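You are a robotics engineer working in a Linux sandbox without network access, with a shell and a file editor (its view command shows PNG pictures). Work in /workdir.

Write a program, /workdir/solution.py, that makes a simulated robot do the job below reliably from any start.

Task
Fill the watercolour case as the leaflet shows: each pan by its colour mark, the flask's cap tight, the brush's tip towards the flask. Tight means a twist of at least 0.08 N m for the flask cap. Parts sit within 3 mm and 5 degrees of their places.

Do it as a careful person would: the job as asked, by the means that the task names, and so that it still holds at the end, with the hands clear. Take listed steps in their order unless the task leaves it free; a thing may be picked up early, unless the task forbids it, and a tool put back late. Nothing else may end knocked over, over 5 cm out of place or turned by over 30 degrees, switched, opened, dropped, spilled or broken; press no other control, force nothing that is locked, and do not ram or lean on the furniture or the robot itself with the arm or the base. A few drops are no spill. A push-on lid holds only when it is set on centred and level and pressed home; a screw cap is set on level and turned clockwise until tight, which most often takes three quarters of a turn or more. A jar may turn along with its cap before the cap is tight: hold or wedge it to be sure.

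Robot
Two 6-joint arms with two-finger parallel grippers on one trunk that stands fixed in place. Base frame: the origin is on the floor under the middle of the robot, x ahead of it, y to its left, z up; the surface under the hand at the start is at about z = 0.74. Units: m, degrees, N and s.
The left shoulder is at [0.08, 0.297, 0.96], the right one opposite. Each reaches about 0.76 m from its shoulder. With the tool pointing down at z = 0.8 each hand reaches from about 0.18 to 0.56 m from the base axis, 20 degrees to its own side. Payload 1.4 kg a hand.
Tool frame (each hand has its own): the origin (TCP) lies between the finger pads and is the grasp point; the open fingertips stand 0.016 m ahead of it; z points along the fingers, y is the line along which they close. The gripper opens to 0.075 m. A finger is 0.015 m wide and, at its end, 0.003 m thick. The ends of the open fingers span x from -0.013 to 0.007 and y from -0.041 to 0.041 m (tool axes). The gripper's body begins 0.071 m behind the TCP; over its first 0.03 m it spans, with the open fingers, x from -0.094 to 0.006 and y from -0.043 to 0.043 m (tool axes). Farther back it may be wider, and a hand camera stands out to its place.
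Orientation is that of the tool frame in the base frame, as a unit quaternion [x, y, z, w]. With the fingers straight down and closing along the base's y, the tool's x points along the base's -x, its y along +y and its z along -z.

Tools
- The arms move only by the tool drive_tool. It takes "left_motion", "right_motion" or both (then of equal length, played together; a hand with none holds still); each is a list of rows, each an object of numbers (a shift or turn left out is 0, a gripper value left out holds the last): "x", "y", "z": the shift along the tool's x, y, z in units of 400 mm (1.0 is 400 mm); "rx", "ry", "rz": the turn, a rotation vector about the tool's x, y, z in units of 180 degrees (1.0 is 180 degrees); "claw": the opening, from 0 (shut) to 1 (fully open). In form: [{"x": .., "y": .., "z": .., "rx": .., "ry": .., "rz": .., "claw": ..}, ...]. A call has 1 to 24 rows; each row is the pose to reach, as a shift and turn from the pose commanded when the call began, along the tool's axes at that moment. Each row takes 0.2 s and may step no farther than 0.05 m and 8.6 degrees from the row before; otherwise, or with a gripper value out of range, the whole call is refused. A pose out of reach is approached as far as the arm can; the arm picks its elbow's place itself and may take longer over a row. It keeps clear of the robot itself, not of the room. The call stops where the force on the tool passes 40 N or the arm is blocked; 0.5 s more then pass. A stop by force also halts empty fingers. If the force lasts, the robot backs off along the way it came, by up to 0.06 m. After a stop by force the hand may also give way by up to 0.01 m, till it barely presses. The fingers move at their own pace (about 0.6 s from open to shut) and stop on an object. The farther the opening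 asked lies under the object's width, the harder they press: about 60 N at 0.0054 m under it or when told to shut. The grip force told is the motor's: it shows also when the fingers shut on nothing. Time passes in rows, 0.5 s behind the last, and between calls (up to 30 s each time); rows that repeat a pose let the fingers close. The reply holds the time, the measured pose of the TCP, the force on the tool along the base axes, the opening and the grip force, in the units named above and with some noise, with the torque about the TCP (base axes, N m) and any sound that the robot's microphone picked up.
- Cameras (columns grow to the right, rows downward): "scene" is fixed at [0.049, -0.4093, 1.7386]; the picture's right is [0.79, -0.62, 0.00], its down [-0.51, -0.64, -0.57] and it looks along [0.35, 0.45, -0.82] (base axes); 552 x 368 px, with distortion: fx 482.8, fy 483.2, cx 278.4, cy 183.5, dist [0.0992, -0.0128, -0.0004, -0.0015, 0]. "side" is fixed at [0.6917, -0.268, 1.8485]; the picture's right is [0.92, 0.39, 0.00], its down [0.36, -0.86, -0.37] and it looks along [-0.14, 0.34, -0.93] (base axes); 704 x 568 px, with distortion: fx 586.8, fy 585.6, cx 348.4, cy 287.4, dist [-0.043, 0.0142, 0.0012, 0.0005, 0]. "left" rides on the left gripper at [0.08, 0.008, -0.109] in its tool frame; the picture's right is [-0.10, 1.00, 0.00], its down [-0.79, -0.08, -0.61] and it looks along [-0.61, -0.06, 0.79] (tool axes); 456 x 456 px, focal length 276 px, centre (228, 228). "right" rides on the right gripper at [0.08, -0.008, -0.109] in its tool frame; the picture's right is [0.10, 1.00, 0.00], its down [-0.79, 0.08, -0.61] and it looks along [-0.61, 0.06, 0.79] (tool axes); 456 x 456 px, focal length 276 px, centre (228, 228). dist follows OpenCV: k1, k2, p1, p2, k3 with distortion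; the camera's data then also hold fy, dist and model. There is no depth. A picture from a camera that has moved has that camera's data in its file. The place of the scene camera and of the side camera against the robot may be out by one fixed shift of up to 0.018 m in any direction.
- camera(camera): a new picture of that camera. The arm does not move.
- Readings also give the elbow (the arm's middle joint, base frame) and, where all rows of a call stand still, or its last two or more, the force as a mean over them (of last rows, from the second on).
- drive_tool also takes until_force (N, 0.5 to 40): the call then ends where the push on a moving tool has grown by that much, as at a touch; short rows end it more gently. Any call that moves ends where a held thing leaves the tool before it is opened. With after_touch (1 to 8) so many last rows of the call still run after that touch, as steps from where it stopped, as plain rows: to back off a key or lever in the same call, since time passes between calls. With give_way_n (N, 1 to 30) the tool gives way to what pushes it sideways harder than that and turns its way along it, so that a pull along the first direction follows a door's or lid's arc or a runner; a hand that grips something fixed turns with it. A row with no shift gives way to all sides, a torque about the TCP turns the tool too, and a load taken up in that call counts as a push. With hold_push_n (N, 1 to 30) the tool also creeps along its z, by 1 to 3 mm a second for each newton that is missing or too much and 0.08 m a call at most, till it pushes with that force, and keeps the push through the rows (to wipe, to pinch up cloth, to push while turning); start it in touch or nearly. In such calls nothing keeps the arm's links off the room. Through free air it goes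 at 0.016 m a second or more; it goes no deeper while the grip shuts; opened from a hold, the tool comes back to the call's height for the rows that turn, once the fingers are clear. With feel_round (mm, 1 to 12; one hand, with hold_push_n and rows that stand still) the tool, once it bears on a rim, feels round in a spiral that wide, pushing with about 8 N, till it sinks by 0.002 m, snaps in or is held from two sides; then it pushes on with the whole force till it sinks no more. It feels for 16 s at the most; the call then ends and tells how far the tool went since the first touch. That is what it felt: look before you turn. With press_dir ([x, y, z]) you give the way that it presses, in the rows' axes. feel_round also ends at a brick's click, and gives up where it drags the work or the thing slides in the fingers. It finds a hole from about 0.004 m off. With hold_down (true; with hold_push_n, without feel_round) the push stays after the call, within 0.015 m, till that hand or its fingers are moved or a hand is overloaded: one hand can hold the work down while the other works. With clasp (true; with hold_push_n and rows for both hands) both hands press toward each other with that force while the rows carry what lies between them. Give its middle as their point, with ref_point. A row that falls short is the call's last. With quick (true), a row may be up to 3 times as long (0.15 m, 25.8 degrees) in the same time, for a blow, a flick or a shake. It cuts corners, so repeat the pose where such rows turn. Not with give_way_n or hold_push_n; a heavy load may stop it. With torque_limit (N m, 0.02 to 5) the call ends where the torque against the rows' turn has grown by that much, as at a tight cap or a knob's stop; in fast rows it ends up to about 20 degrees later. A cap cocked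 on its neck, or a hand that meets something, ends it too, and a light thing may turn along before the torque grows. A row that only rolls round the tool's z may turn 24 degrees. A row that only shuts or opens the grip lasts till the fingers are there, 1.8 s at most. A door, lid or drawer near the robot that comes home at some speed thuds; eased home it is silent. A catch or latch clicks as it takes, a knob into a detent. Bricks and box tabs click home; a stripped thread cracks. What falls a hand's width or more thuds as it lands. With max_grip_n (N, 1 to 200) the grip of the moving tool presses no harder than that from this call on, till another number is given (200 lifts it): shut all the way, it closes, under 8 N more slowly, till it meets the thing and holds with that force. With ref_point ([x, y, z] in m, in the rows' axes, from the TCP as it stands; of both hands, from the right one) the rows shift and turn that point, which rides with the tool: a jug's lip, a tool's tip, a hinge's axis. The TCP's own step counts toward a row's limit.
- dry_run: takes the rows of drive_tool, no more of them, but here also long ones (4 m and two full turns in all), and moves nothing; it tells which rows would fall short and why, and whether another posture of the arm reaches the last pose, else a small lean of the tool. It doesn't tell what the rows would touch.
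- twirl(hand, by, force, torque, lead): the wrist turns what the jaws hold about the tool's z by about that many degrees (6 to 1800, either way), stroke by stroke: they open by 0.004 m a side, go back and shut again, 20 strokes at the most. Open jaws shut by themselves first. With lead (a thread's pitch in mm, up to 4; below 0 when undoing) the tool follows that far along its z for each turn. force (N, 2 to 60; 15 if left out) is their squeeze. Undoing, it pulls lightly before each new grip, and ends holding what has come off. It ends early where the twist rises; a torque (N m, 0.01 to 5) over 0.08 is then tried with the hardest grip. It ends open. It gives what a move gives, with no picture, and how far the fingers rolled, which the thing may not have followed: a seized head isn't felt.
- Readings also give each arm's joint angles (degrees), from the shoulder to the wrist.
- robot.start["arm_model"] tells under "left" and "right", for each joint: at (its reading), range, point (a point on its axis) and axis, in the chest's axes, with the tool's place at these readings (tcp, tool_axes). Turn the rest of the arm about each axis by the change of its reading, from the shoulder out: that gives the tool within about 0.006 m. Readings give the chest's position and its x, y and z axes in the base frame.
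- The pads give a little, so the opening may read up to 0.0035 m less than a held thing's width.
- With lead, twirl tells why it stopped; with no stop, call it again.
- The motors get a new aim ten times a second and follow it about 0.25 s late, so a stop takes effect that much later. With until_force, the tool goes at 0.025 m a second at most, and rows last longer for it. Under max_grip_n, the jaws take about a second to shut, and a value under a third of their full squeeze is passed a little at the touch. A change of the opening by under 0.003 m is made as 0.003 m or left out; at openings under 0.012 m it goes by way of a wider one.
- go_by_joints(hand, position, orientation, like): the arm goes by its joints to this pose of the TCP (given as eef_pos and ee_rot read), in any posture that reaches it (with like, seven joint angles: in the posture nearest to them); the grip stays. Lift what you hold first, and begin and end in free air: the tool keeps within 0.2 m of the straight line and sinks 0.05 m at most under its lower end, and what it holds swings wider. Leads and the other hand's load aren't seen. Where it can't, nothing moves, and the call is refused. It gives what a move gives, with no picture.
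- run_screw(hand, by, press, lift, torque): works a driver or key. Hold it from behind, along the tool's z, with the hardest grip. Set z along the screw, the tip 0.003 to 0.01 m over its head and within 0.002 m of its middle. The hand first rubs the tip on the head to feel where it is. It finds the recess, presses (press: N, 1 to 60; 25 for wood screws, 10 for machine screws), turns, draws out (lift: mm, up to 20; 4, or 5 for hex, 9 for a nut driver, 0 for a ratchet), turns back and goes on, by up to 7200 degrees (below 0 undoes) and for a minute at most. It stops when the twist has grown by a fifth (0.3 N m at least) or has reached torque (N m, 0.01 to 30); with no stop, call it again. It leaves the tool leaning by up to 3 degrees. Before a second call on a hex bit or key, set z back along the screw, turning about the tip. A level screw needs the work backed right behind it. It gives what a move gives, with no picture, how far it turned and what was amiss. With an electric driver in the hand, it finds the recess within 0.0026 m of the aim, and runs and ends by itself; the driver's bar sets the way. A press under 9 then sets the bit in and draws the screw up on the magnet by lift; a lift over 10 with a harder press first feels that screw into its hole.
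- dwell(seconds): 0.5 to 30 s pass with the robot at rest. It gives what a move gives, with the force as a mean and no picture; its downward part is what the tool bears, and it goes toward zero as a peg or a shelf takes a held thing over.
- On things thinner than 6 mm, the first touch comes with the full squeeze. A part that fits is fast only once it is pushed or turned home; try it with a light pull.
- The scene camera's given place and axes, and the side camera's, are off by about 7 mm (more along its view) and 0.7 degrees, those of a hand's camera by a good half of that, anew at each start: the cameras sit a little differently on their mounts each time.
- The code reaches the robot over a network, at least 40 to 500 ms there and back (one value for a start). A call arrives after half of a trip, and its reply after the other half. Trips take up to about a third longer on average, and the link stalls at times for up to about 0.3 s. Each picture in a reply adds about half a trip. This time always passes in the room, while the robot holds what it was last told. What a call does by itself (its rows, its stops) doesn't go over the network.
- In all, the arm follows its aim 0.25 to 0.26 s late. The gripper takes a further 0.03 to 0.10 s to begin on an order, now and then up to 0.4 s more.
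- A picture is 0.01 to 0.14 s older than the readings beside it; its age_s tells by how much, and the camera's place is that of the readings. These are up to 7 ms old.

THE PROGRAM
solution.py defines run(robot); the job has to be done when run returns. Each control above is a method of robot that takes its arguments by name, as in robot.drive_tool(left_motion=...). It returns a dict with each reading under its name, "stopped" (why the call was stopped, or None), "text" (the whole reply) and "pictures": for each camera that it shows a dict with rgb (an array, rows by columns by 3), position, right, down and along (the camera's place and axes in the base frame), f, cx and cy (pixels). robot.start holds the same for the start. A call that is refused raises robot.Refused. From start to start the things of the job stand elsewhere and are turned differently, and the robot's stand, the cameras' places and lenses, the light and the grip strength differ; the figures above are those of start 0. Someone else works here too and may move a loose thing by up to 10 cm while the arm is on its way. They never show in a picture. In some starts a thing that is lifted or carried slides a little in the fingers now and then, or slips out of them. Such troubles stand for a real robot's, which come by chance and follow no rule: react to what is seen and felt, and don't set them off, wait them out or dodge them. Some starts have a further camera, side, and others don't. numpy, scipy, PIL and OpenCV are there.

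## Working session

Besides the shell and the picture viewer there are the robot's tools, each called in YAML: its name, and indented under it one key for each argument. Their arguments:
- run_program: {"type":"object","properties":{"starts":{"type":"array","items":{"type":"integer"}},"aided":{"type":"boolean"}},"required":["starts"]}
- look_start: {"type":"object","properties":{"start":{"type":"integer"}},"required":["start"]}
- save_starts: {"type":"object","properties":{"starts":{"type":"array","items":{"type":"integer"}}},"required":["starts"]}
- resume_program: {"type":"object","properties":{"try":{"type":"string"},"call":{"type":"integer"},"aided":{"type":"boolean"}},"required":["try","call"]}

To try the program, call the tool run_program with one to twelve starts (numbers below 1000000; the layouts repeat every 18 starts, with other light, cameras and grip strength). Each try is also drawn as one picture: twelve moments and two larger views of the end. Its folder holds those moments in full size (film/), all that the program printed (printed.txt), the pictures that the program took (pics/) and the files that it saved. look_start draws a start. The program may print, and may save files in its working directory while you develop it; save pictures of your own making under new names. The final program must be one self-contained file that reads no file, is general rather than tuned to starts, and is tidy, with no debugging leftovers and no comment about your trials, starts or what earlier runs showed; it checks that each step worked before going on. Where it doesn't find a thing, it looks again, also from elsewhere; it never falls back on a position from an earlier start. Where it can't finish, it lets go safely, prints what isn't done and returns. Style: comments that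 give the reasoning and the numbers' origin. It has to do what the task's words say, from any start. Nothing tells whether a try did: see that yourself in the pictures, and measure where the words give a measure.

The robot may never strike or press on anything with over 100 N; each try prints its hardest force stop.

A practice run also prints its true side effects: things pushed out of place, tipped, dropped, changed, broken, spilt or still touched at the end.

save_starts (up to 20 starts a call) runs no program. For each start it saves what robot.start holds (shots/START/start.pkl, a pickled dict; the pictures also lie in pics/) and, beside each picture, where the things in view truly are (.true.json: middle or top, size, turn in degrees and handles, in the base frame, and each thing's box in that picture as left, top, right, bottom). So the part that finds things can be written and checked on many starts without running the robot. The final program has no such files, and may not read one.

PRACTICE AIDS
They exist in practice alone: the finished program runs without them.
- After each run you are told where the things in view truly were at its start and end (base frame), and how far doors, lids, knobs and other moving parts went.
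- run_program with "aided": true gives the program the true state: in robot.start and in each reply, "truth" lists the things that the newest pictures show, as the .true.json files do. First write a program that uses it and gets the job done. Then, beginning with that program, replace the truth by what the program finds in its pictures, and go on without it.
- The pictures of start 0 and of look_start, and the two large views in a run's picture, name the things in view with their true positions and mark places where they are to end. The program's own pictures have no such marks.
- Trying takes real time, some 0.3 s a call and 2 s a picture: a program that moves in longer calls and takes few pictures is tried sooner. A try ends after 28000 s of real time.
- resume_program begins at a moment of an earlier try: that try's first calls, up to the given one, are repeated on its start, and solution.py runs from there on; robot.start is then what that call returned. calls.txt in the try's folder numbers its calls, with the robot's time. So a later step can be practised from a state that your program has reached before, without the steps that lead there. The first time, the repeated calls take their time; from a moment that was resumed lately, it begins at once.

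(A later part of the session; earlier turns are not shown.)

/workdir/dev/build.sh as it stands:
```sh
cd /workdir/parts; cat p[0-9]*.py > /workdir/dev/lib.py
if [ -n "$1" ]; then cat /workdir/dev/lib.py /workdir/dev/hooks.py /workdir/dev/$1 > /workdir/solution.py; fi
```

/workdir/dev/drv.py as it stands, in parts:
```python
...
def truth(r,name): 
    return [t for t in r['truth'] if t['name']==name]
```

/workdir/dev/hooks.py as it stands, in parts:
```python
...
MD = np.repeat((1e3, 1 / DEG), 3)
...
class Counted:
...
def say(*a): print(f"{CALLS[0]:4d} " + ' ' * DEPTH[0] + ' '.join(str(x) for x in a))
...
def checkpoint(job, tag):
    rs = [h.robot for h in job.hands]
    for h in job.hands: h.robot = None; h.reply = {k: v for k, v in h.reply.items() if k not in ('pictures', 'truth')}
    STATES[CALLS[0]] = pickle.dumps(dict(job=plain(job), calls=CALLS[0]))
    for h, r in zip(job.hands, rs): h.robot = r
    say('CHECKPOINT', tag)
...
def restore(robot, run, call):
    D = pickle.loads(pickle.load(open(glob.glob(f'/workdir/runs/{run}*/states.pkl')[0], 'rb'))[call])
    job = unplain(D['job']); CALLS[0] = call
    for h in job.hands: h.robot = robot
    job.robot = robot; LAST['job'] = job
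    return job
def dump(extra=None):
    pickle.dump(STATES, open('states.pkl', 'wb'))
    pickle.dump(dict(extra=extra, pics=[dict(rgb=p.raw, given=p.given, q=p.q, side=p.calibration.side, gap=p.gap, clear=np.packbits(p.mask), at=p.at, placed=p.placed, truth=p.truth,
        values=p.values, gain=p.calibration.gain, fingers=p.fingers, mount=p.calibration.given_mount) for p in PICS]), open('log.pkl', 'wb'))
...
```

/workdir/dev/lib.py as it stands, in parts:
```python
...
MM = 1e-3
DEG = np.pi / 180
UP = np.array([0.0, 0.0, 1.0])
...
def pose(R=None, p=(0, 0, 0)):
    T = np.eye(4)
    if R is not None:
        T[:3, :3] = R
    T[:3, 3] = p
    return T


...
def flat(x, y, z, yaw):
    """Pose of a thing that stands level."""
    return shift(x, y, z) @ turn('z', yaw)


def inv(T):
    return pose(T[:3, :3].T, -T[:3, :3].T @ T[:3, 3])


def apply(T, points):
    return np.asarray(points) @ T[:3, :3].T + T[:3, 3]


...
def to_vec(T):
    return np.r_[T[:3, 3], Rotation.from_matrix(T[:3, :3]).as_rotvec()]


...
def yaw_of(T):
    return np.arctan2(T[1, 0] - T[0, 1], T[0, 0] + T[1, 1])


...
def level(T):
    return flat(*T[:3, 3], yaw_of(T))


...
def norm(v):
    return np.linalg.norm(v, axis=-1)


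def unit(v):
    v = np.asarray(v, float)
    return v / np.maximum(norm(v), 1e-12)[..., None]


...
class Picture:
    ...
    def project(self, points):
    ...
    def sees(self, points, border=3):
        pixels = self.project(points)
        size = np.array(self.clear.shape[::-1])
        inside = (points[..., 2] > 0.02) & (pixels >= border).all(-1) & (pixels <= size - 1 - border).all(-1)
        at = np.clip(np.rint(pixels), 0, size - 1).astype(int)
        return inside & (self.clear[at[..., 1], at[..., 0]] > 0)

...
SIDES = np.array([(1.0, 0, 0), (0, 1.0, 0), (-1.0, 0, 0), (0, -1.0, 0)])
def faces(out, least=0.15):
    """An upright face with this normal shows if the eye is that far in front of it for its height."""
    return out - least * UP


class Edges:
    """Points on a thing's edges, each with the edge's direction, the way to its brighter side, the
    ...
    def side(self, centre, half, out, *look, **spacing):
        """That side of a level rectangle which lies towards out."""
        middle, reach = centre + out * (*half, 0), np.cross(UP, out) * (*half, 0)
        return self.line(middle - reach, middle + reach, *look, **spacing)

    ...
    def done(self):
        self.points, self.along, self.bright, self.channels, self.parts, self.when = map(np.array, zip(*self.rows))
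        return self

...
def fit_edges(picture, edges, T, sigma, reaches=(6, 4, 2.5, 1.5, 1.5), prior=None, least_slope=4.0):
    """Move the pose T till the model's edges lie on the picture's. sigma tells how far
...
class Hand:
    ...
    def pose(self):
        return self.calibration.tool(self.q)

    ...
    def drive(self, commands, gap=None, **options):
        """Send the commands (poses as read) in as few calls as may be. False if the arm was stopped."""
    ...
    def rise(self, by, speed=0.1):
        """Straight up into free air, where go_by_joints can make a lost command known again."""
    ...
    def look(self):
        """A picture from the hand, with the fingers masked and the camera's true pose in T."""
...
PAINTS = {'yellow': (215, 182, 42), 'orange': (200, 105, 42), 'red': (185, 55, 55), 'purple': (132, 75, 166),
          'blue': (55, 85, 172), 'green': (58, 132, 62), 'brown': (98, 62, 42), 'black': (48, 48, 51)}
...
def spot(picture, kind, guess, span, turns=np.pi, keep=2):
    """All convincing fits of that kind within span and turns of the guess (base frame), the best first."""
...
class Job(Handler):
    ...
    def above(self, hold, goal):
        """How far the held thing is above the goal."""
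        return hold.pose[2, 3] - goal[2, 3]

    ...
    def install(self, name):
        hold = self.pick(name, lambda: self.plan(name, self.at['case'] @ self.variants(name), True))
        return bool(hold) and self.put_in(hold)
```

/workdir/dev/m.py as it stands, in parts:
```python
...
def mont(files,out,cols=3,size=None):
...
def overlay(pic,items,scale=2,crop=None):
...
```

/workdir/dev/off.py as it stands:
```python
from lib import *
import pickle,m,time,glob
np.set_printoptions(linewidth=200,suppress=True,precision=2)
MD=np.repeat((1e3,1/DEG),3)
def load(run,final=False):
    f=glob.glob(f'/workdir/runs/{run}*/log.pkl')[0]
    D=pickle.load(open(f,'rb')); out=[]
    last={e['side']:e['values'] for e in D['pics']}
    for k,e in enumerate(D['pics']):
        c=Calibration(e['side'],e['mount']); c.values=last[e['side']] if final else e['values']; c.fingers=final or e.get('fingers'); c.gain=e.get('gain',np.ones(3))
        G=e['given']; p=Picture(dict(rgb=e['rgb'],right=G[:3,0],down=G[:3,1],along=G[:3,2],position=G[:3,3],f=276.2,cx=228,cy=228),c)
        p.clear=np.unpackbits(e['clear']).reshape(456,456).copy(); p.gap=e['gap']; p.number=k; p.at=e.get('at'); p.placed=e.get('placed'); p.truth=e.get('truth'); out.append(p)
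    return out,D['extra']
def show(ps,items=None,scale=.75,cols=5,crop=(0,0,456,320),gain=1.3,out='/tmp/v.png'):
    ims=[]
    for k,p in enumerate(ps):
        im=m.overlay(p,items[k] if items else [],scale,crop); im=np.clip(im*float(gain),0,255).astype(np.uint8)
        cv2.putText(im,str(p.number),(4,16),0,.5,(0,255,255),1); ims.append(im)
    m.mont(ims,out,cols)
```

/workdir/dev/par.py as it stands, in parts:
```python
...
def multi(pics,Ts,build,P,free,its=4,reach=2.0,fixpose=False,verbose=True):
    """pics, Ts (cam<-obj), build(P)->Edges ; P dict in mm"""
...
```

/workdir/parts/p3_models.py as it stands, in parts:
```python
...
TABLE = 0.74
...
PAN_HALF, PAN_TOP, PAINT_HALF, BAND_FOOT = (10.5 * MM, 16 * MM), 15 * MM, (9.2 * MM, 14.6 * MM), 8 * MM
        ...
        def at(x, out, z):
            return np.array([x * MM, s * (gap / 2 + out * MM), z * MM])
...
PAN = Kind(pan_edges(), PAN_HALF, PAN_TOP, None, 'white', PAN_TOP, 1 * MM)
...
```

```bash
cd /workdir; ls runs | tail -2; cut -c1-190 runs/017*/printed.txt
```

```text
016_start0
017_start0
 134 > install insert
 134  > pick insert 
 136    see p0 insert 20.0m 209.4m = True (550.2,306.2,-2.2,-134.2)true(562,306,0,-134,t0)
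 140    settle left (549.5,306.8,22.8,-44.2) = 2.0m [-1.5  0.3 -1.4]
 141    close_on <insert left w8 lean5 c0.1 gap7.3> = True 
 143    see_held <insert left w8 lean5 c0.1 gap7.3> p1 = fit382/0.99 [-0.5  0.7  0.3  0.3 -0.1  0. ]
 143  < pick = <insert left w8 lean5 c0.1 gap7.3> 
 143  > put_in <insert left w8 lean5 c0.1 gap7.3>
 145    carry <insert left w8 lean5 c0.1 gap7.3> (406.7,59.9,40.0,-49.3) = True 
 146    see_held <insert left w8 lean5 c0.1 gap7.3> p2 = fit383/1.00 [ 0.  -0.   0.   0.   0.  -0.1]
 146    see_base p2 (-30.0,18.0,-727.6,0.0) = True (404.8,23.9,-0.6,-49.8)true(419,24,0,-50,t0)
 148    see_held <insert left w8 lean5 c0.1 gap7.3> p3 = fit383/1.00 [ 0.  0. -0.  0.  0. -0.]
 148    see_base p3 (-30.0,18.0,-727.6,0.0) = True (404.5,23.9,-0.4,-49.9)true(419,24,0,-50,t0)
 148    aim <insert left w8 lean5 c0.1 gap7.3> (-30.0,18.0,-727.6,0.0) 27.6m = True 
 152    settle left (397.6,58.0,50.8,37.8) 1.0m = 0.9m [-0.2  0.4 -0.8]
 153    lower <insert left w8 lean5 c0.1 gap7.3> (398.9,58.5,12.0,-49.9) = True [-0.   0.2 -2.  -0.2  0.2  0.2]
 155  < put_in = True 
 155 < install = True 
 156 CHECKPOINT insert
 156 > install yellow
 156  > pick yellow 
 159    see p5 yellow 20.0m 209.4m = True (425.3,-173.4,-1.7,88.3)true(430,-175,0,-92,t0)
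 163    settle right (422.4,-173.3,20.8,-1.7) = 2.6m [-2.1 -0.7 -1.2]
 164    close_on <yellow right w21 lean15 c0.5 gap20.0> = True 
 166    see_held <yellow right w21 lean15 c0.5 gap20.0> p6 = fit28/0.85 [ 0.   2.2  1.9  2.7 -0.1 -0.2]
 166  < pick = <yellow right w21 lean15 c0.5 gap20.0> 
 166  > put_in <yellow right w21 lean15 c0.5 gap20.0>
 167    carry <yellow right w21 lean15 c0.5 gap20.0> (383.3,115.9,34.0,130.1) = True 
 168    see_held <yellow right w21 lean15 c0.5 gap20.0> p7 = fit32/0.97 [ 0.  -0.6 -0.7  0.  -0.2 -0.1]
 168    see_base p7 (-84.0,43.0,-727.6,180.0) = True (411.8,27.2,0.7,-49.2)true(419,24,0,-50,t0)
 170    see_held <yellow right w21 lean15 c0.5 gap20.0> p8 = fit30/0.91 [-0.   0.2  0.4 -0.3 -0.1 -0. ]
 170    see_base p8 (-84.0,43.0,-727.6,180.0) = True (412.4,27.0,0.9,-49.3)true(419,24,0,-50,t0)
 170    aim <yellow right w21 lean15 c0.5 gap20.0> (-84.0,43.0,-727.6,180.0) 22.0m = True 
 171    settle right (386.6,115.4,45.9,43.7) 1.0m = 0.9m [-0.7 -0.1 -0.5]
 172    lower <yellow right w21 lean15 c0.5 gap20.0> (390.3,118.8,13.3,130.7) = False [ 0.1  0.8  4.1 -0.   0.1  0. ]
 174    see_held <yellow right w21 lean15 c0.5 gap20.0> p9 = fit30/0.91 [-0.   0.1  0.1 -0.2 -0.   0.1]
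 174    see_base p9 (-84.0,43.0,-727.6,180.0) = True (412.3,27.3,1.1,-49.3)true(419,24,0,-50,t0)
 174    aim <yellow right w21 lean15 c0.5 gap20.0> (-84.0,43.0,-727.6,180.0) 22.0m = True 
 177    settle right (386.3,115.6,46.2,43.8) 1.0m = 0.6m [-0.  -0.4  0.4]
 178    lower <yellow right w21 lean15 c0.5 gap20.0> (390.1,119.1,13.5,130.7) = False [ 0.3  0.5  3.5 -0.2  0.  -0.1]
 180    see_held <yellow right w21 lean15 c0.5 gap20.0> p10 = fit30/0.91 [-0.   0.2  0.3  0.1  0.1  0.1]
 180    see_base p10 (-84.0,43.0,-727.6,180.0) = True (412.0,27.3,1.3,-49.3)true(419,24,0,-50,t0)
 180    aim <yellow right w21 lean15 c0.5 gap20.0> (-84.0,43.0,-727.6,180.0) 22.0m = True 
 184    settle right (385.9,115.4,46.6,43.4) 1.0m = 1.4m [0.9 1.  0.5]
 185    lower <yellow right w21 lean15 c0.5 gap20.0> (389.9,119.0,13.7,130.7) = True [ 0.9 -2.1  0.  -0.4  0.   0. ]
 187  < put_in = True 
 187 < install = True 
 188 CHECKPOINT yellow
 188 > install orange
 188  > pick orange 
 193    see p12 orange 20.0m 209.4m = True (328.4,266.4,-1.3,48.4)true(343,266,0,-132,t0)
 194    settle left (328.4,266.4,20.2,0.0) = 1.2m [-0.9 -0.1 -0.7]
 195    close_on <orange left w21 lean0 c0.0 gap20.0> = True 
 197    see_held <orange left w21 lean0 c0.0 gap20.0> p13 = fit26/0.76 [0.  1.1 2.3 3.2 0.1 0.1]
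 197  < pick = <orange left w21 lean0 c0.0 gap20.0> 
 197  > put_in <orange left w21 lean0 c0.0 gap20.0>
 198    carry <orange left w21 lean0 c0.0 gap20.0> (413.3,91.7,35.7,130.7) = True 
 199    see_held <orange left w21 lean0 c0.0 gap20.0> p14 = fit23/0.68 [ 0.  -0.  -0.3  0.3 -0.1 -0.1]
 199    see_base p14 (-48.0,43.0,-727.6,180.0) = True (403.7,23.9,-2.0,-49.9)true(419,24,0,-50,t0)
 201    see_held <orange left w21 lean0 c0.0 gap20.0> p15 = fit29/0.85 [ 0.   0.2  0.7 -0.3 -0.1 -0.1]
 201    see_base p15 (-48.0,43.0,-727.6,180.0) = True (403.7,23.2,-1.1,-49.9)true(419,24,0,-50,t0)
 201    aim <orange left w21 lean0 c0.0 gap20.0> (-48.0,43.0,-727.6,180.0) 22.0m = True 
 203    settle left (405.0,87.0,43.3,36.8) 1.0m = 0.8m [ 0.8 -0.1  0.1]
 204    lower <orange left w21 lean0 c0.0 gap20.0> (405.7,87.6,11.3,130.1) = True [-0.1 -1.4 -1.2 -0.4  0.2 -0. ]
 206  < put_in = True 
 206 < install = True 
 207 CHECKPOINT orange
```

```bash
cd /workdir/dev && python -c "
from off import *
ps,_=load('017')
ims=[]
for k,n in ((5,'yellow'),(6,'yellow'),(12,'orange'),(13,'orange'),(9,'yellow'),(11,'yellow')):
    p=ps[k]; c=p.project(apply(inv(p.T)@ps[k+1 if k in(5,12) else k].at[n],(0,0,.008))) if k not in (6,13) else (228,215)
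    if k in (5,12): c=p.project(apply(inv(p.T)@p.at[n],(0,0,.008)))
    p.clear[:]=1
    ims.append(m.overlay(p,[],5,(int(c[0])-45,int(c[1])-45,int(c[0])+45,int(c[1])+45)))
m.mont(ims,'/tmp/v.png',3)"
```

```text
(no output)
```

View /tmp/v.png

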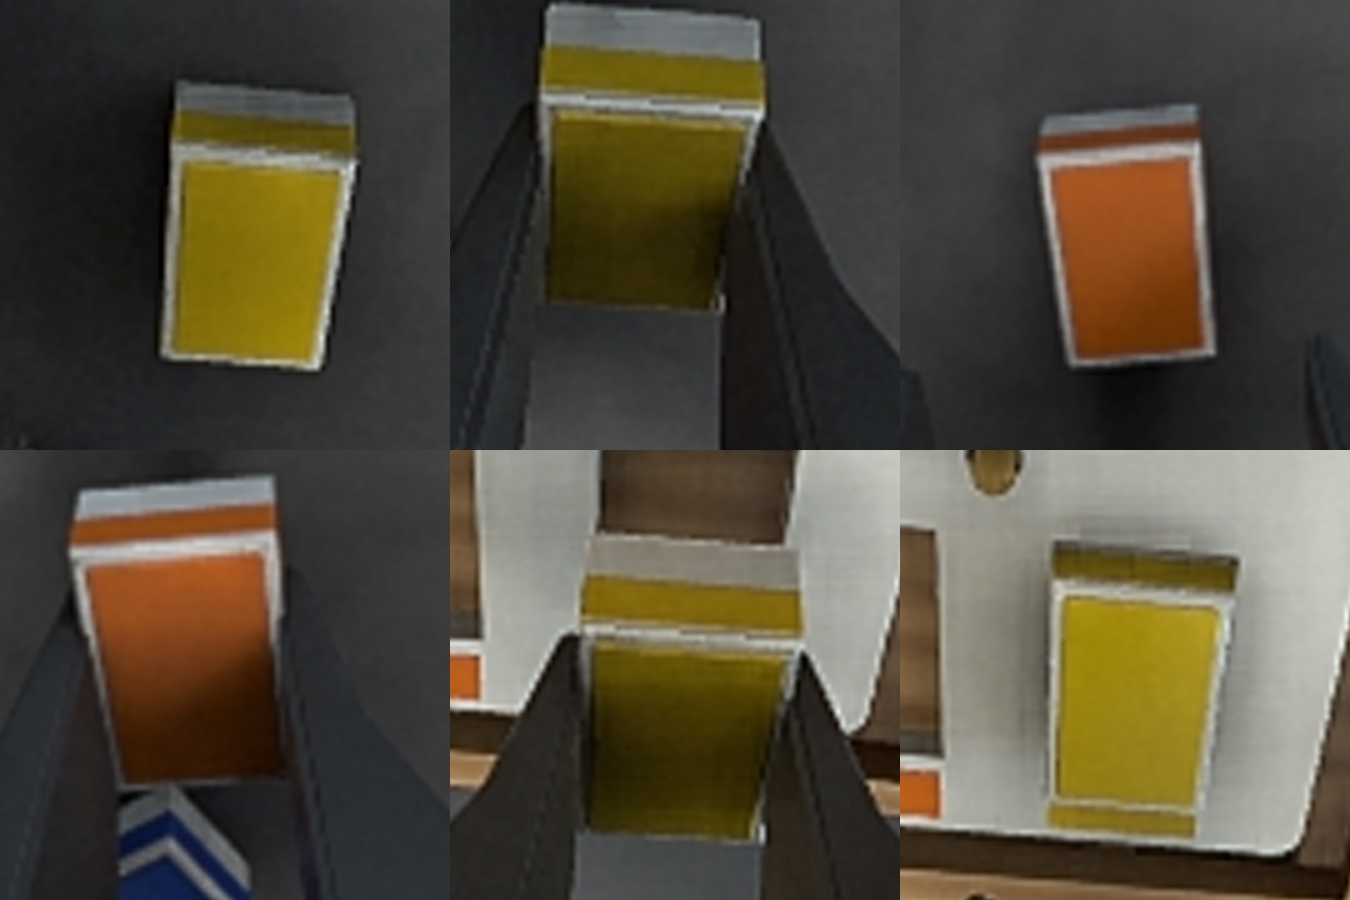

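```bash
cd /workdir/dev && cat par.py | head -50; cat > x4.py <<'EOF'
_lower = Job.lower
def lower(self, hold, goal):
    if _lower(self, hold, goal): return True
    hand = hold.hand
    down = hand.pose[:3, :3].T @ -UP
    t0 = hand.reply['t']
    hand.drive([hand.command] * 3, hold_push_n=8, feel_round=4, press_dir=down.tolist())
    hand.command, hand.astray = hand.read, True
    say('FEEL', round(hand.reply['t'] - t0, 1), to_vec(inv(goal) @ hold.pose) * MD, [l for l in hand.reply['text'].split('\n') if not l.startswith(('left', 'right', 'chest', 't:'))])
    if self.above(hold, goal) < 2.5 * MM: return True
    hand.rise(0.02)
    return False
Job.lower = lower
def run(robot):
    robot = Counted(robot)
    try:
        job = restore(robot, '017', 207)
        for name in list(PAINTS)[2:]:
            if not job.install(name): break
            min(job.hands, key=lambda h: h.pose[2, 3]).look()
            checkpoint(job, name)
    finally: dump()
EOF
sh build.sh x4.py; tail -3 ../runs/017*/calls.txt
```

```text
from lib import *
import pickle,m
np.set_printoptions(linewidth=200,suppress=True,precision=2)
def multi(pics,Ts,build,P,free,its=4,reach=2.0,fixpose=False,verbose=True):
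    """pics, Ts (cam<-obj), build(P)->Edges ; P dict in mm"""
    P=dict(P); Ts=list(Ts)
    for it in range(its):
        rowsA=[];rowsb=[];n=len(pics)
        for k,(p,T) in enumerate(zip(pics,Ts)):
            eye=inv(T)[:3,3]; e=build(P); idx,px,nr=edge_pixels(p,T,e)
            if len(idx)<4: continue
            off,sl=find_steps(p,e.channels[idx],px,nr,reach if it<its-1 else min(reach,1.5))
            w=np.sqrt(np.clip(sl/16,0,1)*(sl>3)/(1+(off/(.5*reach if it<its-2 else .4))**2)**2)
            pts=e.points[idx]; A=np.zeros((len(idx),len(free)+6*n))
            for j,name in enumerate(free):
                Q=dict(P);Q[name]+=1e-4; e2=build(Q)
                if len(e2.points)==len(e.points): A[:,j]=((p.project(apply(T,e2.points[idx]))-px)*nr).sum(1)/1e-4
            for j in range(6):
                v=np.zeros(6);v[j]=1e-6
                A[:,len(free)+6*k+j]=((p.project(apply(T@from_vec(v),pts))-px)*nr).sum(1)/1e-6*1e-3*(0 if fixpose else 1)
            rowsA.append(A*w[:,None]);rowsb.append(off*w)
        A=np.vstack(rowsA);b=np.concatenate(rowsb)
        H=A.T@A+np.diag(np.r_[np.ones(len(free))*.02,np.tile([1e-3]*3+[1e-4]*3,n)]);x=np.linalg.solve(H,A.T@b)
        for j,name in enumerate(free):P[name]+=x[j]
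        Ts=[T@from_vec(x[len(free)+6*k:][:6]*1e-3) for k,T in enumerate(Ts)]
    sd=np.sqrt(np.diag(np.linalg.inv(H)))[:len(free)]*.3
    if verbose: print({k:f'{P[k]:.2f}±{s:.2f}' for k,s in zip(free,sd)},'rms',np.std(b))
    return P,Ts
def rect(p,T,c,half,S=8,gain=1.3,axes=(0,1),tick=5):
    """rectified view on plane through c (mm) spanned by axes"""
    u,v=np.meshgrid(np.arange(-half[0]*S,half[0]*S)/S,-np.arange(-half[1]*S,half[1]*S)/S)
    X=np.zeros(u.shape+(3,))+c; X[...,axes[0]]+=u; X[...,axes[1]]+=v
    o=np.clip(sample(p.rgb,p.project(apply(T,X*MM)),cv2.INTER_CUBIC)*gain,0,255).astype(np.uint8)[...,::-1].copy()
    for x in range(-400,400,tick):
        a=int((x-c[axes[0]]+half[0])*S); b=int((c[axes[1]]+half[1]-x)*S)
        cv2.line(o,(a,0),(a,6),(0,255,255)); cv2.line(o,(0,b),(6,b),(0,255,255))
        if x%(2*tick)==0: cv2.putText(o,str(x),(a-8,17),0,.35,(0,255,255)); cv2.putText(o,str(x),(8,b+4),0,.35,(0,255,255))
    return o
205 364.6 s drive_tool
206 366.6 s drive_tool
207 366.9 s camera
```

resume_program:
  try: "runs/017_start0"
  call: 207
  aided: true

```text
start 0: the program ran to its end; ended at 434 s after 32 calls; force stops 0; side effects: wc purple is still touched; picture: runs/018_start0/film.png
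truly, at the start (base frame, m): watercolour case middle [0.559, 0.084, 0.752], turned -81.0 degrees; pan insert middle [0.685, 0.38, 0.751], turned -135.0 degrees; paint pan middle [0.43, -0.175, 0.747], turned -92.0 degrees; paint pan middle [0.343, 0.266, 0.747], turned -132.0 degrees; paint pan middle [0.479, 0.376, 0.747], turned 111.0 degrees; paint pan middle [0.485, -0.216, 0.747], turned 139.0 degrees; paint pan middle [0.38, 0.209, 0.747], turned 167.0 degrees; paint pan middle [0.415, -0.031, 0.747], turned 119.0 degrees; paint pan middle [0.399, -0.229, 0.747], turned 82.0 degrees; paint pan middle [0.449, 0.323, 0.747], turned 117.0 degrees; water flask middle [0.551, -0.118, 0.764], turned 71.0 degrees; wash brush middle [0.641, -0.135, 0.757], turned -53.0 degrees; flask cap middle [0.622, -0.259, 0.747], turned 102.0 degrees
truly, at the end (base frame, m): watercolour case middle [0.419, 0.024, 0.752], turned -50.0 degrees; pan insert middle [0.413, 0.058, 0.763], turned -50.0 degrees; paint pan middle [0.396, 0.115, 0.762], turned -49.0 degrees; paint pan middle [0.419, 0.088, 0.762], turned -51.0 degrees; paint pan middle [0.443, 0.059, 0.762], turned 130.0 degrees; paint pan middle [0.456, 0.028, 0.777], turned 130.0 degrees; paint pan middle [0.38, 0.209, 0.747], turned 167.0 degrees; paint pan middle [0.306, -0.115, 0.747], turned -60.0 degrees; paint pan middle [0.399, -0.229, 0.747], turned 82.0 degrees; paint pan middle [0.449, 0.323, 0.747], turned 117.0 degrees; water flask middle [0.551, -0.118, 0.764], turned 71.0 degrees; wash brush middle [0.641, -0.135, 0.757], turned -53.0 degrees; flask cap middle [0.622, -0.259, 0.747], turned 102.0 degrees; brush rest middle [0.636, -0.128, 0.748], turned -53.0 degrees; leaflet middle [0.853, 0.01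, 0.873], turned -97.0 degrees
 207 > install red
 207  > pick red 
 209    see p0 red 20.0m 209.4m = True (463.2,378.9,-1.2,-69.0)true(479,376,0,111,t0)
 213    settle left (463.2,378.9,20.3,0.0) = 0.8m [-0.3 -0.1 -0.7]
 214    close_on <red left w21 lean0 c0.0 gap20.0> = True 
 216    see_held <red left w21 lean0 c0.0 gap20.0> p1 = fit25/0.74 [ 0.  -1.2  1.2 -3.5  0.  -0. ]
 216  < pick = <red left w21 lean0 c0.0 gap20.0> 
 216  > put_in <red left w21 lean0 c0.0 gap20.0>
 217    carry <red left w21 lean0 c0.0 gap20.0> (428.8,60.0,33.3,-49.9) = True 
 218    see_held <red left w21 lean0 c0.0 gap20.0> p2 = fit25/0.74 [-0.  -0.4  0.9 -0.1 -0.   0.1]
 218    see_base p2 (-12.0,43.0,-727.6,0.0) = True (404.7,24.4,-2.3,-49.7)true(419,24,0,-50,t0)
 218    aim <red left w21 lean0 c0.0 gap20.0> (-12.0,43.0,-727.6,0.0) 22.0m = True 
 222    settle left (429.4,61.1,41.9,41.4) 1.0m = 1.8m [-1.3  0.6 -1. ]
 223    lower <red left w21 lean0 c0.0 gap20.0> (429.7,61.3,10.1,-49.7) = False [ 0.7 -0.4  3.6 -0.2 -0.3  0.1]
 224   FEEL 17.4 [ 0.8 -2.1  1.3 -2.6 -0.2 -0.4] ['the left tool went since the first touch: [0.0002, 0.0001, -0.0008]']
 227  < put_in = True 
 227 < install = True 
 228 CHECKPOINT red
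 228 > install purple
 228  > pick purple 
 233    see p4 purple 20.0m 209.4m = True (480.3,-213.7,-3.1,-40.5)true(485,-216,0,139,t0)
 234    settle right (479.1,-215.2,19.2,49.5) = 1.3m [-0.7 -0.8 -0.8]
 235    close_on <purple right w21 lean10 c0.2 gap20.0> = True 
 237    see_held <purple right w21 lean10 c0.2 gap20.0> p5 = fit32/0.94 [-0.  -3.4  2.2 -3.2 -0.   0. ]
 237  < pick = <purple right w21 lean10 c0.2 gap20.0> 
 237  > put_in <purple right w21 lean10 c0.2 gap20.0>
 238    carry <purple right w21 lean10 c0.2 gap20.0> (453.0,33.9,32.1,-49.7) = True 
 239    see_held <purple right w21 lean10 c0.2 gap20.0> p6 = fit29/0.85 [ 0.  -0.5  0.5 -0.5 -0.   0.1]
 239    see_base p6 (24.0,43.0,-727.6,0.0) = True (411.9,26.6,-0.2,-49.1)true(419,24,0,-50,t0)
 239    aim <purple right w21 lean10 c0.2 gap20.0> (24.0,43.0,-727.6,0.0) 22.0m = False 
 239  < put_in = False 
 239 < install = False
```

```bash
cd /workdir; cut -c1-290 runs/018*/printed.txt | grep -E 'lower|FEEL|install|STOP|Error|False'
```

```text
 207 > install red
 223    lower <red left w21 lean0 c0.0 gap20.0> (429.7,61.3,10.1,-49.7) = False [ 0.7 -0.4  3.6 -0.2 -0.3  0.1]
 224   FEEL 17.4 [ 0.8 -2.1  1.3 -2.6 -0.2 -0.4] ['the left tool went since the first touch: [0.0002, 0.0001, -0.0008]']
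 227 < install = True 
 228 > install purple
 239    aim <purple right w21 lean10 c0.2 gap20.0> (24.0,43.0,-727.6,0.0) 22.0m = False 
 239  < put_in = False 
 239 < install = False 
```

```bash
cd /workdir/dev && python -c "
from off import *
ps,_=load('018')
for p in ps: p.clear[:]=1
show([ps[2],ps[3],ps[6]],scale=1.3,cols=3,gain=1.0)
for k in (0,2,3,6): print([(t['centre'],t['tilt'],t['foot_top_z']) for t in (ps[k].truth['things'] if isinstance(ps[k].truth,dict) else ps[k].truth) if t['centre'][2]>.755 and 'pan' in t['name']])
ps,_=load('017')
print([(t['centre'],t['tilt'],t['foot_top_z']) for t in (ps[-1].truth['things'] if isinstance(ps[-1].truth,dict) else ps[-1].truth) if t['centre'][2]>.755 and 'pan' in t['name']])
"
```

```text
[([0.413, 0.059, 0.763], 0, [0.752, 0.774]), ([0.396, 0.115, 0.762], 12, [0.752, 0.773]), ([0.419, 0.088, 0.762], 12, [0.752, 0.773])]
[([0.413, 0.059, 0.763], 0, [0.752, 0.774]), ([0.396, 0.115, 0.762], 12, [0.752, 0.773]), ([0.419, 0.088, 0.762], 12, [0.752, 0.773]), ([0.443, 0.06, 0.782], 3, [0.773, 0.79])]
[([0.413, 0.058, 0.763], 0, [0.752, 0.774]), ([0.396, 0.115, 0.762], 12, [0.752, 0.773]), ([0.419, 0.088, 0.762], 12, [0.752, 0.773]), ([0.443, 0.059, 0.762], 12, [0.752, 0.773])]
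[([0.413, 0.058, 0.763], 0, [0.752, 0.774]), ([0.396, 0.115, 0.762], 12, [0.752, 0.773]), ([0.419, 0.088, 0.762], 12, [0.752, 0.773]), ([0.443, 0.059, 0.762], 12, [0.752, 0.773]), ([0.456, 0.028, 0.777], 4, [0.768, 0.786])]
[([0.413, 0.059, 0.763], 0, [0.752, 0.774]), ([0.397, 0.116, 0.759], 0, [0.752, 0.767]), ([0.421, 0.089, 0.759], 0, [0.752, 0.767])]
```

View /tmp/v.png

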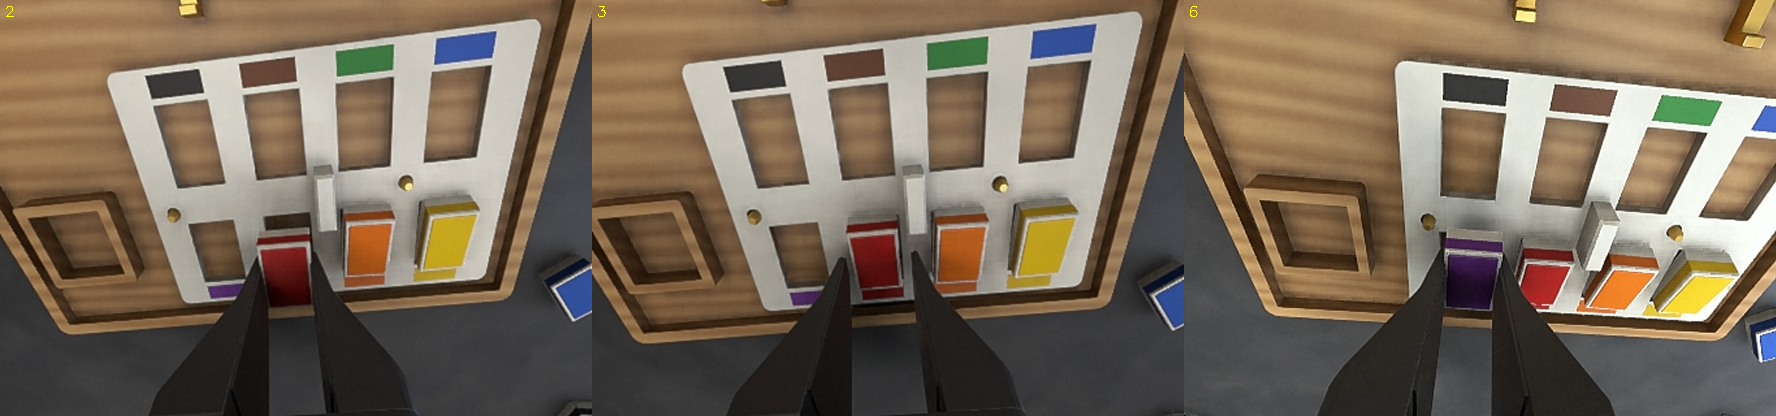

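```bash
cd /workdir/dev && cat > meas3.py <<'EOF'
from off import *
import par
def build(P):
    g=lambda k:P[k]*MM
    e=Edges(); kw=dict(trim=2*MM,step=1.5*MM)
    for out in SIDES:
        band=(10.5*MM+g('b'),16*MM+g('b')); paint=(g('px'),g('py'))
        e.side((0,0,g('zf')),PAN_HALF,out,UP,'white','foot',[faces(out,.35)],**kw)
        e.side((0,0,g('z0')),band,out,-UP,'white','band',[faces(out,.35)],**kw)
        e.side((0,0,g('z1')),band,out,UP,'white','bandtop',[faces(out,.1)],**kw)
        e.side((0,0,g('z2')),paint,out,out,'white','paintbase',[faces(out,0)],**kw)
        e.side((0,0,15*MM),paint,out,out,'white','painttop',[-out,out+0.7*UP],**kw)
        e.side((0,0,g('z2')),PAN_HALF,out,-out,'white','rim',[-out,out+0.7*UP],**kw)
    return e.done()
pics=[];Ts=[];tags=[]
for run,items in (('016',[(32,'green'),(33,'green')]),('017',[(5,'yellow'),(6,'yellow'),(12,'orange'),(13,'orange')]),('018',[(0,'red'),(1,'red'),(4,'purple'),(5,'purple')])):
    ps,_=load(run)
    for j,(k,n) in enumerate(items):
        p=ps[k]
        if j%2==0:
            f=spot(p,PAN,level(p.at[n]),.02,12*DEG)[0]; T=inv(p.T)@level(f.world); W=level(f.world)
            # other views of the standing pan
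        else:
            T=inv(p.T)@flat(*ps[k+1].at[n][:3,3],yaw_of(ps[k+1].at[n])) if run!='016' else inv(p.T)@p.at[n]
            T=fit_edges(p,PAN.edges,T,np.r_[[2*MM]*3,1e-4,1e-4,.02]).T
        pics.append(p);Ts.append(T);tags.append((run,k,n))
# standing pans from other close pictures
for run in ('016','017','018'):
    ps,_=load(run,True)
    for p in ps[16 if run=='016' else 0:]:
        for n in PAINTS:
            if p.at and n in p.at and abs(p.at[n][2,3]-TABLE)<.004 and (run,p.number,n) not in tags:
                c=apply(inv(p.T),p.at[n][:3,3])
                if norm(c)<.27 and p.sees(c[None],25)[0]:
                    f=spot(p,PAN,level(p.at[n]),.02,12*DEG)
                    if f and f[0].whole>.8: pics.append(p);Ts.append(inv(p.T)@level(f[0].world));tags.append((run,p.number,n))
print(len(pics))
src=open('par.py').read().replace('[1e-3]*3+[1e-4]*3','[1e-3,1e-3,.05]+[10,10,1e-4]').split('def rect')[0]; exec(src)
P=dict(b=.1,px=9.2,py=14.6,zf=.5,z0=7,z1=13,z2=14.2)
P,T2=multi(pics,Ts,build,P,list(P),its=8,reach=2)
for t,p,a,b in zip(tags,pics,Ts,T2): print(t,unit(inv(b)[:3,3]),(p.T@b)[2,3]*1e3-740,(to_vec(inv(a)@b)*MD)[:3])
ims=[]
for k in range(10):
    p=pics[k];c=p.project(apply(T2[k],(0,0,.008))); ims.append(m.overlay(p,[(build(P),T2[k],(255,255,0))],4,(int(c[0])-40,int(c[1])-45,int(c[0])+40,int(c[1])+45)))
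m.mont(ims,'/tmp/v.png',5)
EOF
python meas3.py
```

```text
33
{'b': '0.21±0.03', 'px': '9.11±0.01', 'py': '14.62±0.02', 'zf': '1.20±0.06', 'z0': '7.35±0.07', 'z1': '14.43±0.07', 'z2': '14.59±0.06'} rms 0.12064412085956391
('016', 32, 'green') [-0.04 -0.39  0.92] -0.3704544072452336 [ 0.03  0.32 -0.1 ]
('016', 33, 'green') [-0.07 -0.52  0.85] 20.51156598511102 [ 0.01  1.5  -2.32]
('017', 5, 'yellow') [-0.04  0.58  0.81] -0.9508499266614763 [-0.03 -0.07  0.77]
('017', 6, 'yellow') [-0.58  0.75  0.32] 32.22857833397029 [0. 0. 0.]
('017', 12, 'orange') [0.05 0.43 0.9 ] -1.3744015114491503 [-0.03 -0.31 -0.09]
('017', 13, 'orange') [ 0.9  -0.16  0.41] 35.15224383695761 [0. 0. 0.]
('018', 0, 'red') [-0.05 -0.42  0.91] -2.14375903394523 [ 0.14  0.82 -0.96]
('018', 1, 'red') [-0.79  0.47  0.39] 32.7212002662269 [0. 0. 0.]
('018', 4, 'purple') [ 0.03 -0.54  0.84] -2.3259549500768344 [ 0.07 -0.17  0.75]
('018', 5, 'purple') [ 0.66 -0.68  0.31] 27.290944677084894 [0. 0. 0.]
('016', 49, 'red') [-0.    0.48  0.88] -2.182194529064077 [ 0.03 -0.54 -0.4 ]
('016', 49, 'black') [-0.1   0.63  0.77] -3.2443680718905625 [ 0.28 -1.06 -0.61]
('017', 2, 'blue') [ 0.02 -0.78  0.63] -0.1967163798879028 [0.05 0.02 0.6 ]
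('017', 3, 'blue') [-0.01 -0.78  0.62] 0.41956122840986154 [-0.01  0.22  0.46]
('017', 5, 'brown') [0.22 0.47 0.85] -1.2134884401043564 [-0.12 -0.46 -0.03]
('017', 7, 'orange') [-0.7  -0.48  0.54] 1.901366024624167 [0.67 0.13 0.06]
('017', 7, 'blue') [-0.11 -0.77  0.62] 1.8205351698975392 [0.08 0.26 0.13]
('017', 8, 'orange') [-0.68 -0.49  0.55] 1.9132300911028324 [ 0.46 -0.1   0.23]
('017', 8, 'blue') [-0.09 -0.76  0.64] 2.52248177811623 [-0.07 -0.47  0.73]
('017', 9, 'orange') [-0.68 -0.48  0.55] 2.641324857554764 [-0.47 -0.45  0.74]
('017', 9, 'blue') [-0.09 -0.76  0.64] 2.600805229385969 [-0.09 -0.54  0.78]
('017', 10, 'orange') [-0.68 -0.49  0.54] 3.1245599732264964 [-1.17 -0.96  1.21]
('017', 10, 'blue') [-0.09 -0.77  0.63] 2.795289939283407 [-0.05 -0.47  0.72]
('017', 11, 'blue') [-0.08 -0.71  0.7 ] 2.5193581033297505 [-0.13 -0.88  1.21]
('017', 12, 'blue') [-0.5   0.4   0.76] -2.8725321189203896 [ 0.25 -0.17 -0.03]
('017', 12, 'black') [-0.34 -0.58  0.74] -2.939504244763498 [ 0.35  0.7  -0.28]
('017', 13, 'black') [-0.35 -0.62  0.7 ] -2.061011917961082 [0.12 0.27 0.15]
('017', 14, 'blue') [ 0.07 -0.66  0.75] -0.9005981312424183 [ 0.1  -0.4   1.07]
('017', 15, 'blue') [ 0.04 -0.69  0.73] -0.19623567883195392 [ 0.06 -0.31  0.93]
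('017', 16, 'blue') [ 0.04 -0.64  0.77] 0.16557878174990037 [ 0.07 -0.43  1.18]
('018', 0, 'black') [-0.27 -0.17  0.95] -2.8301039140386592 [ 0.42  0.35 -0.84]
('018', 1, 'black') [-0.31 -0.19  0.93] -1.526066587094192 [ 0.79  0.53 -1.58]
('018', 4, 'brown') [-0.36 -0.19  0.91] -2.068901290320582 [ 0.67  0.36 -0.97]
```

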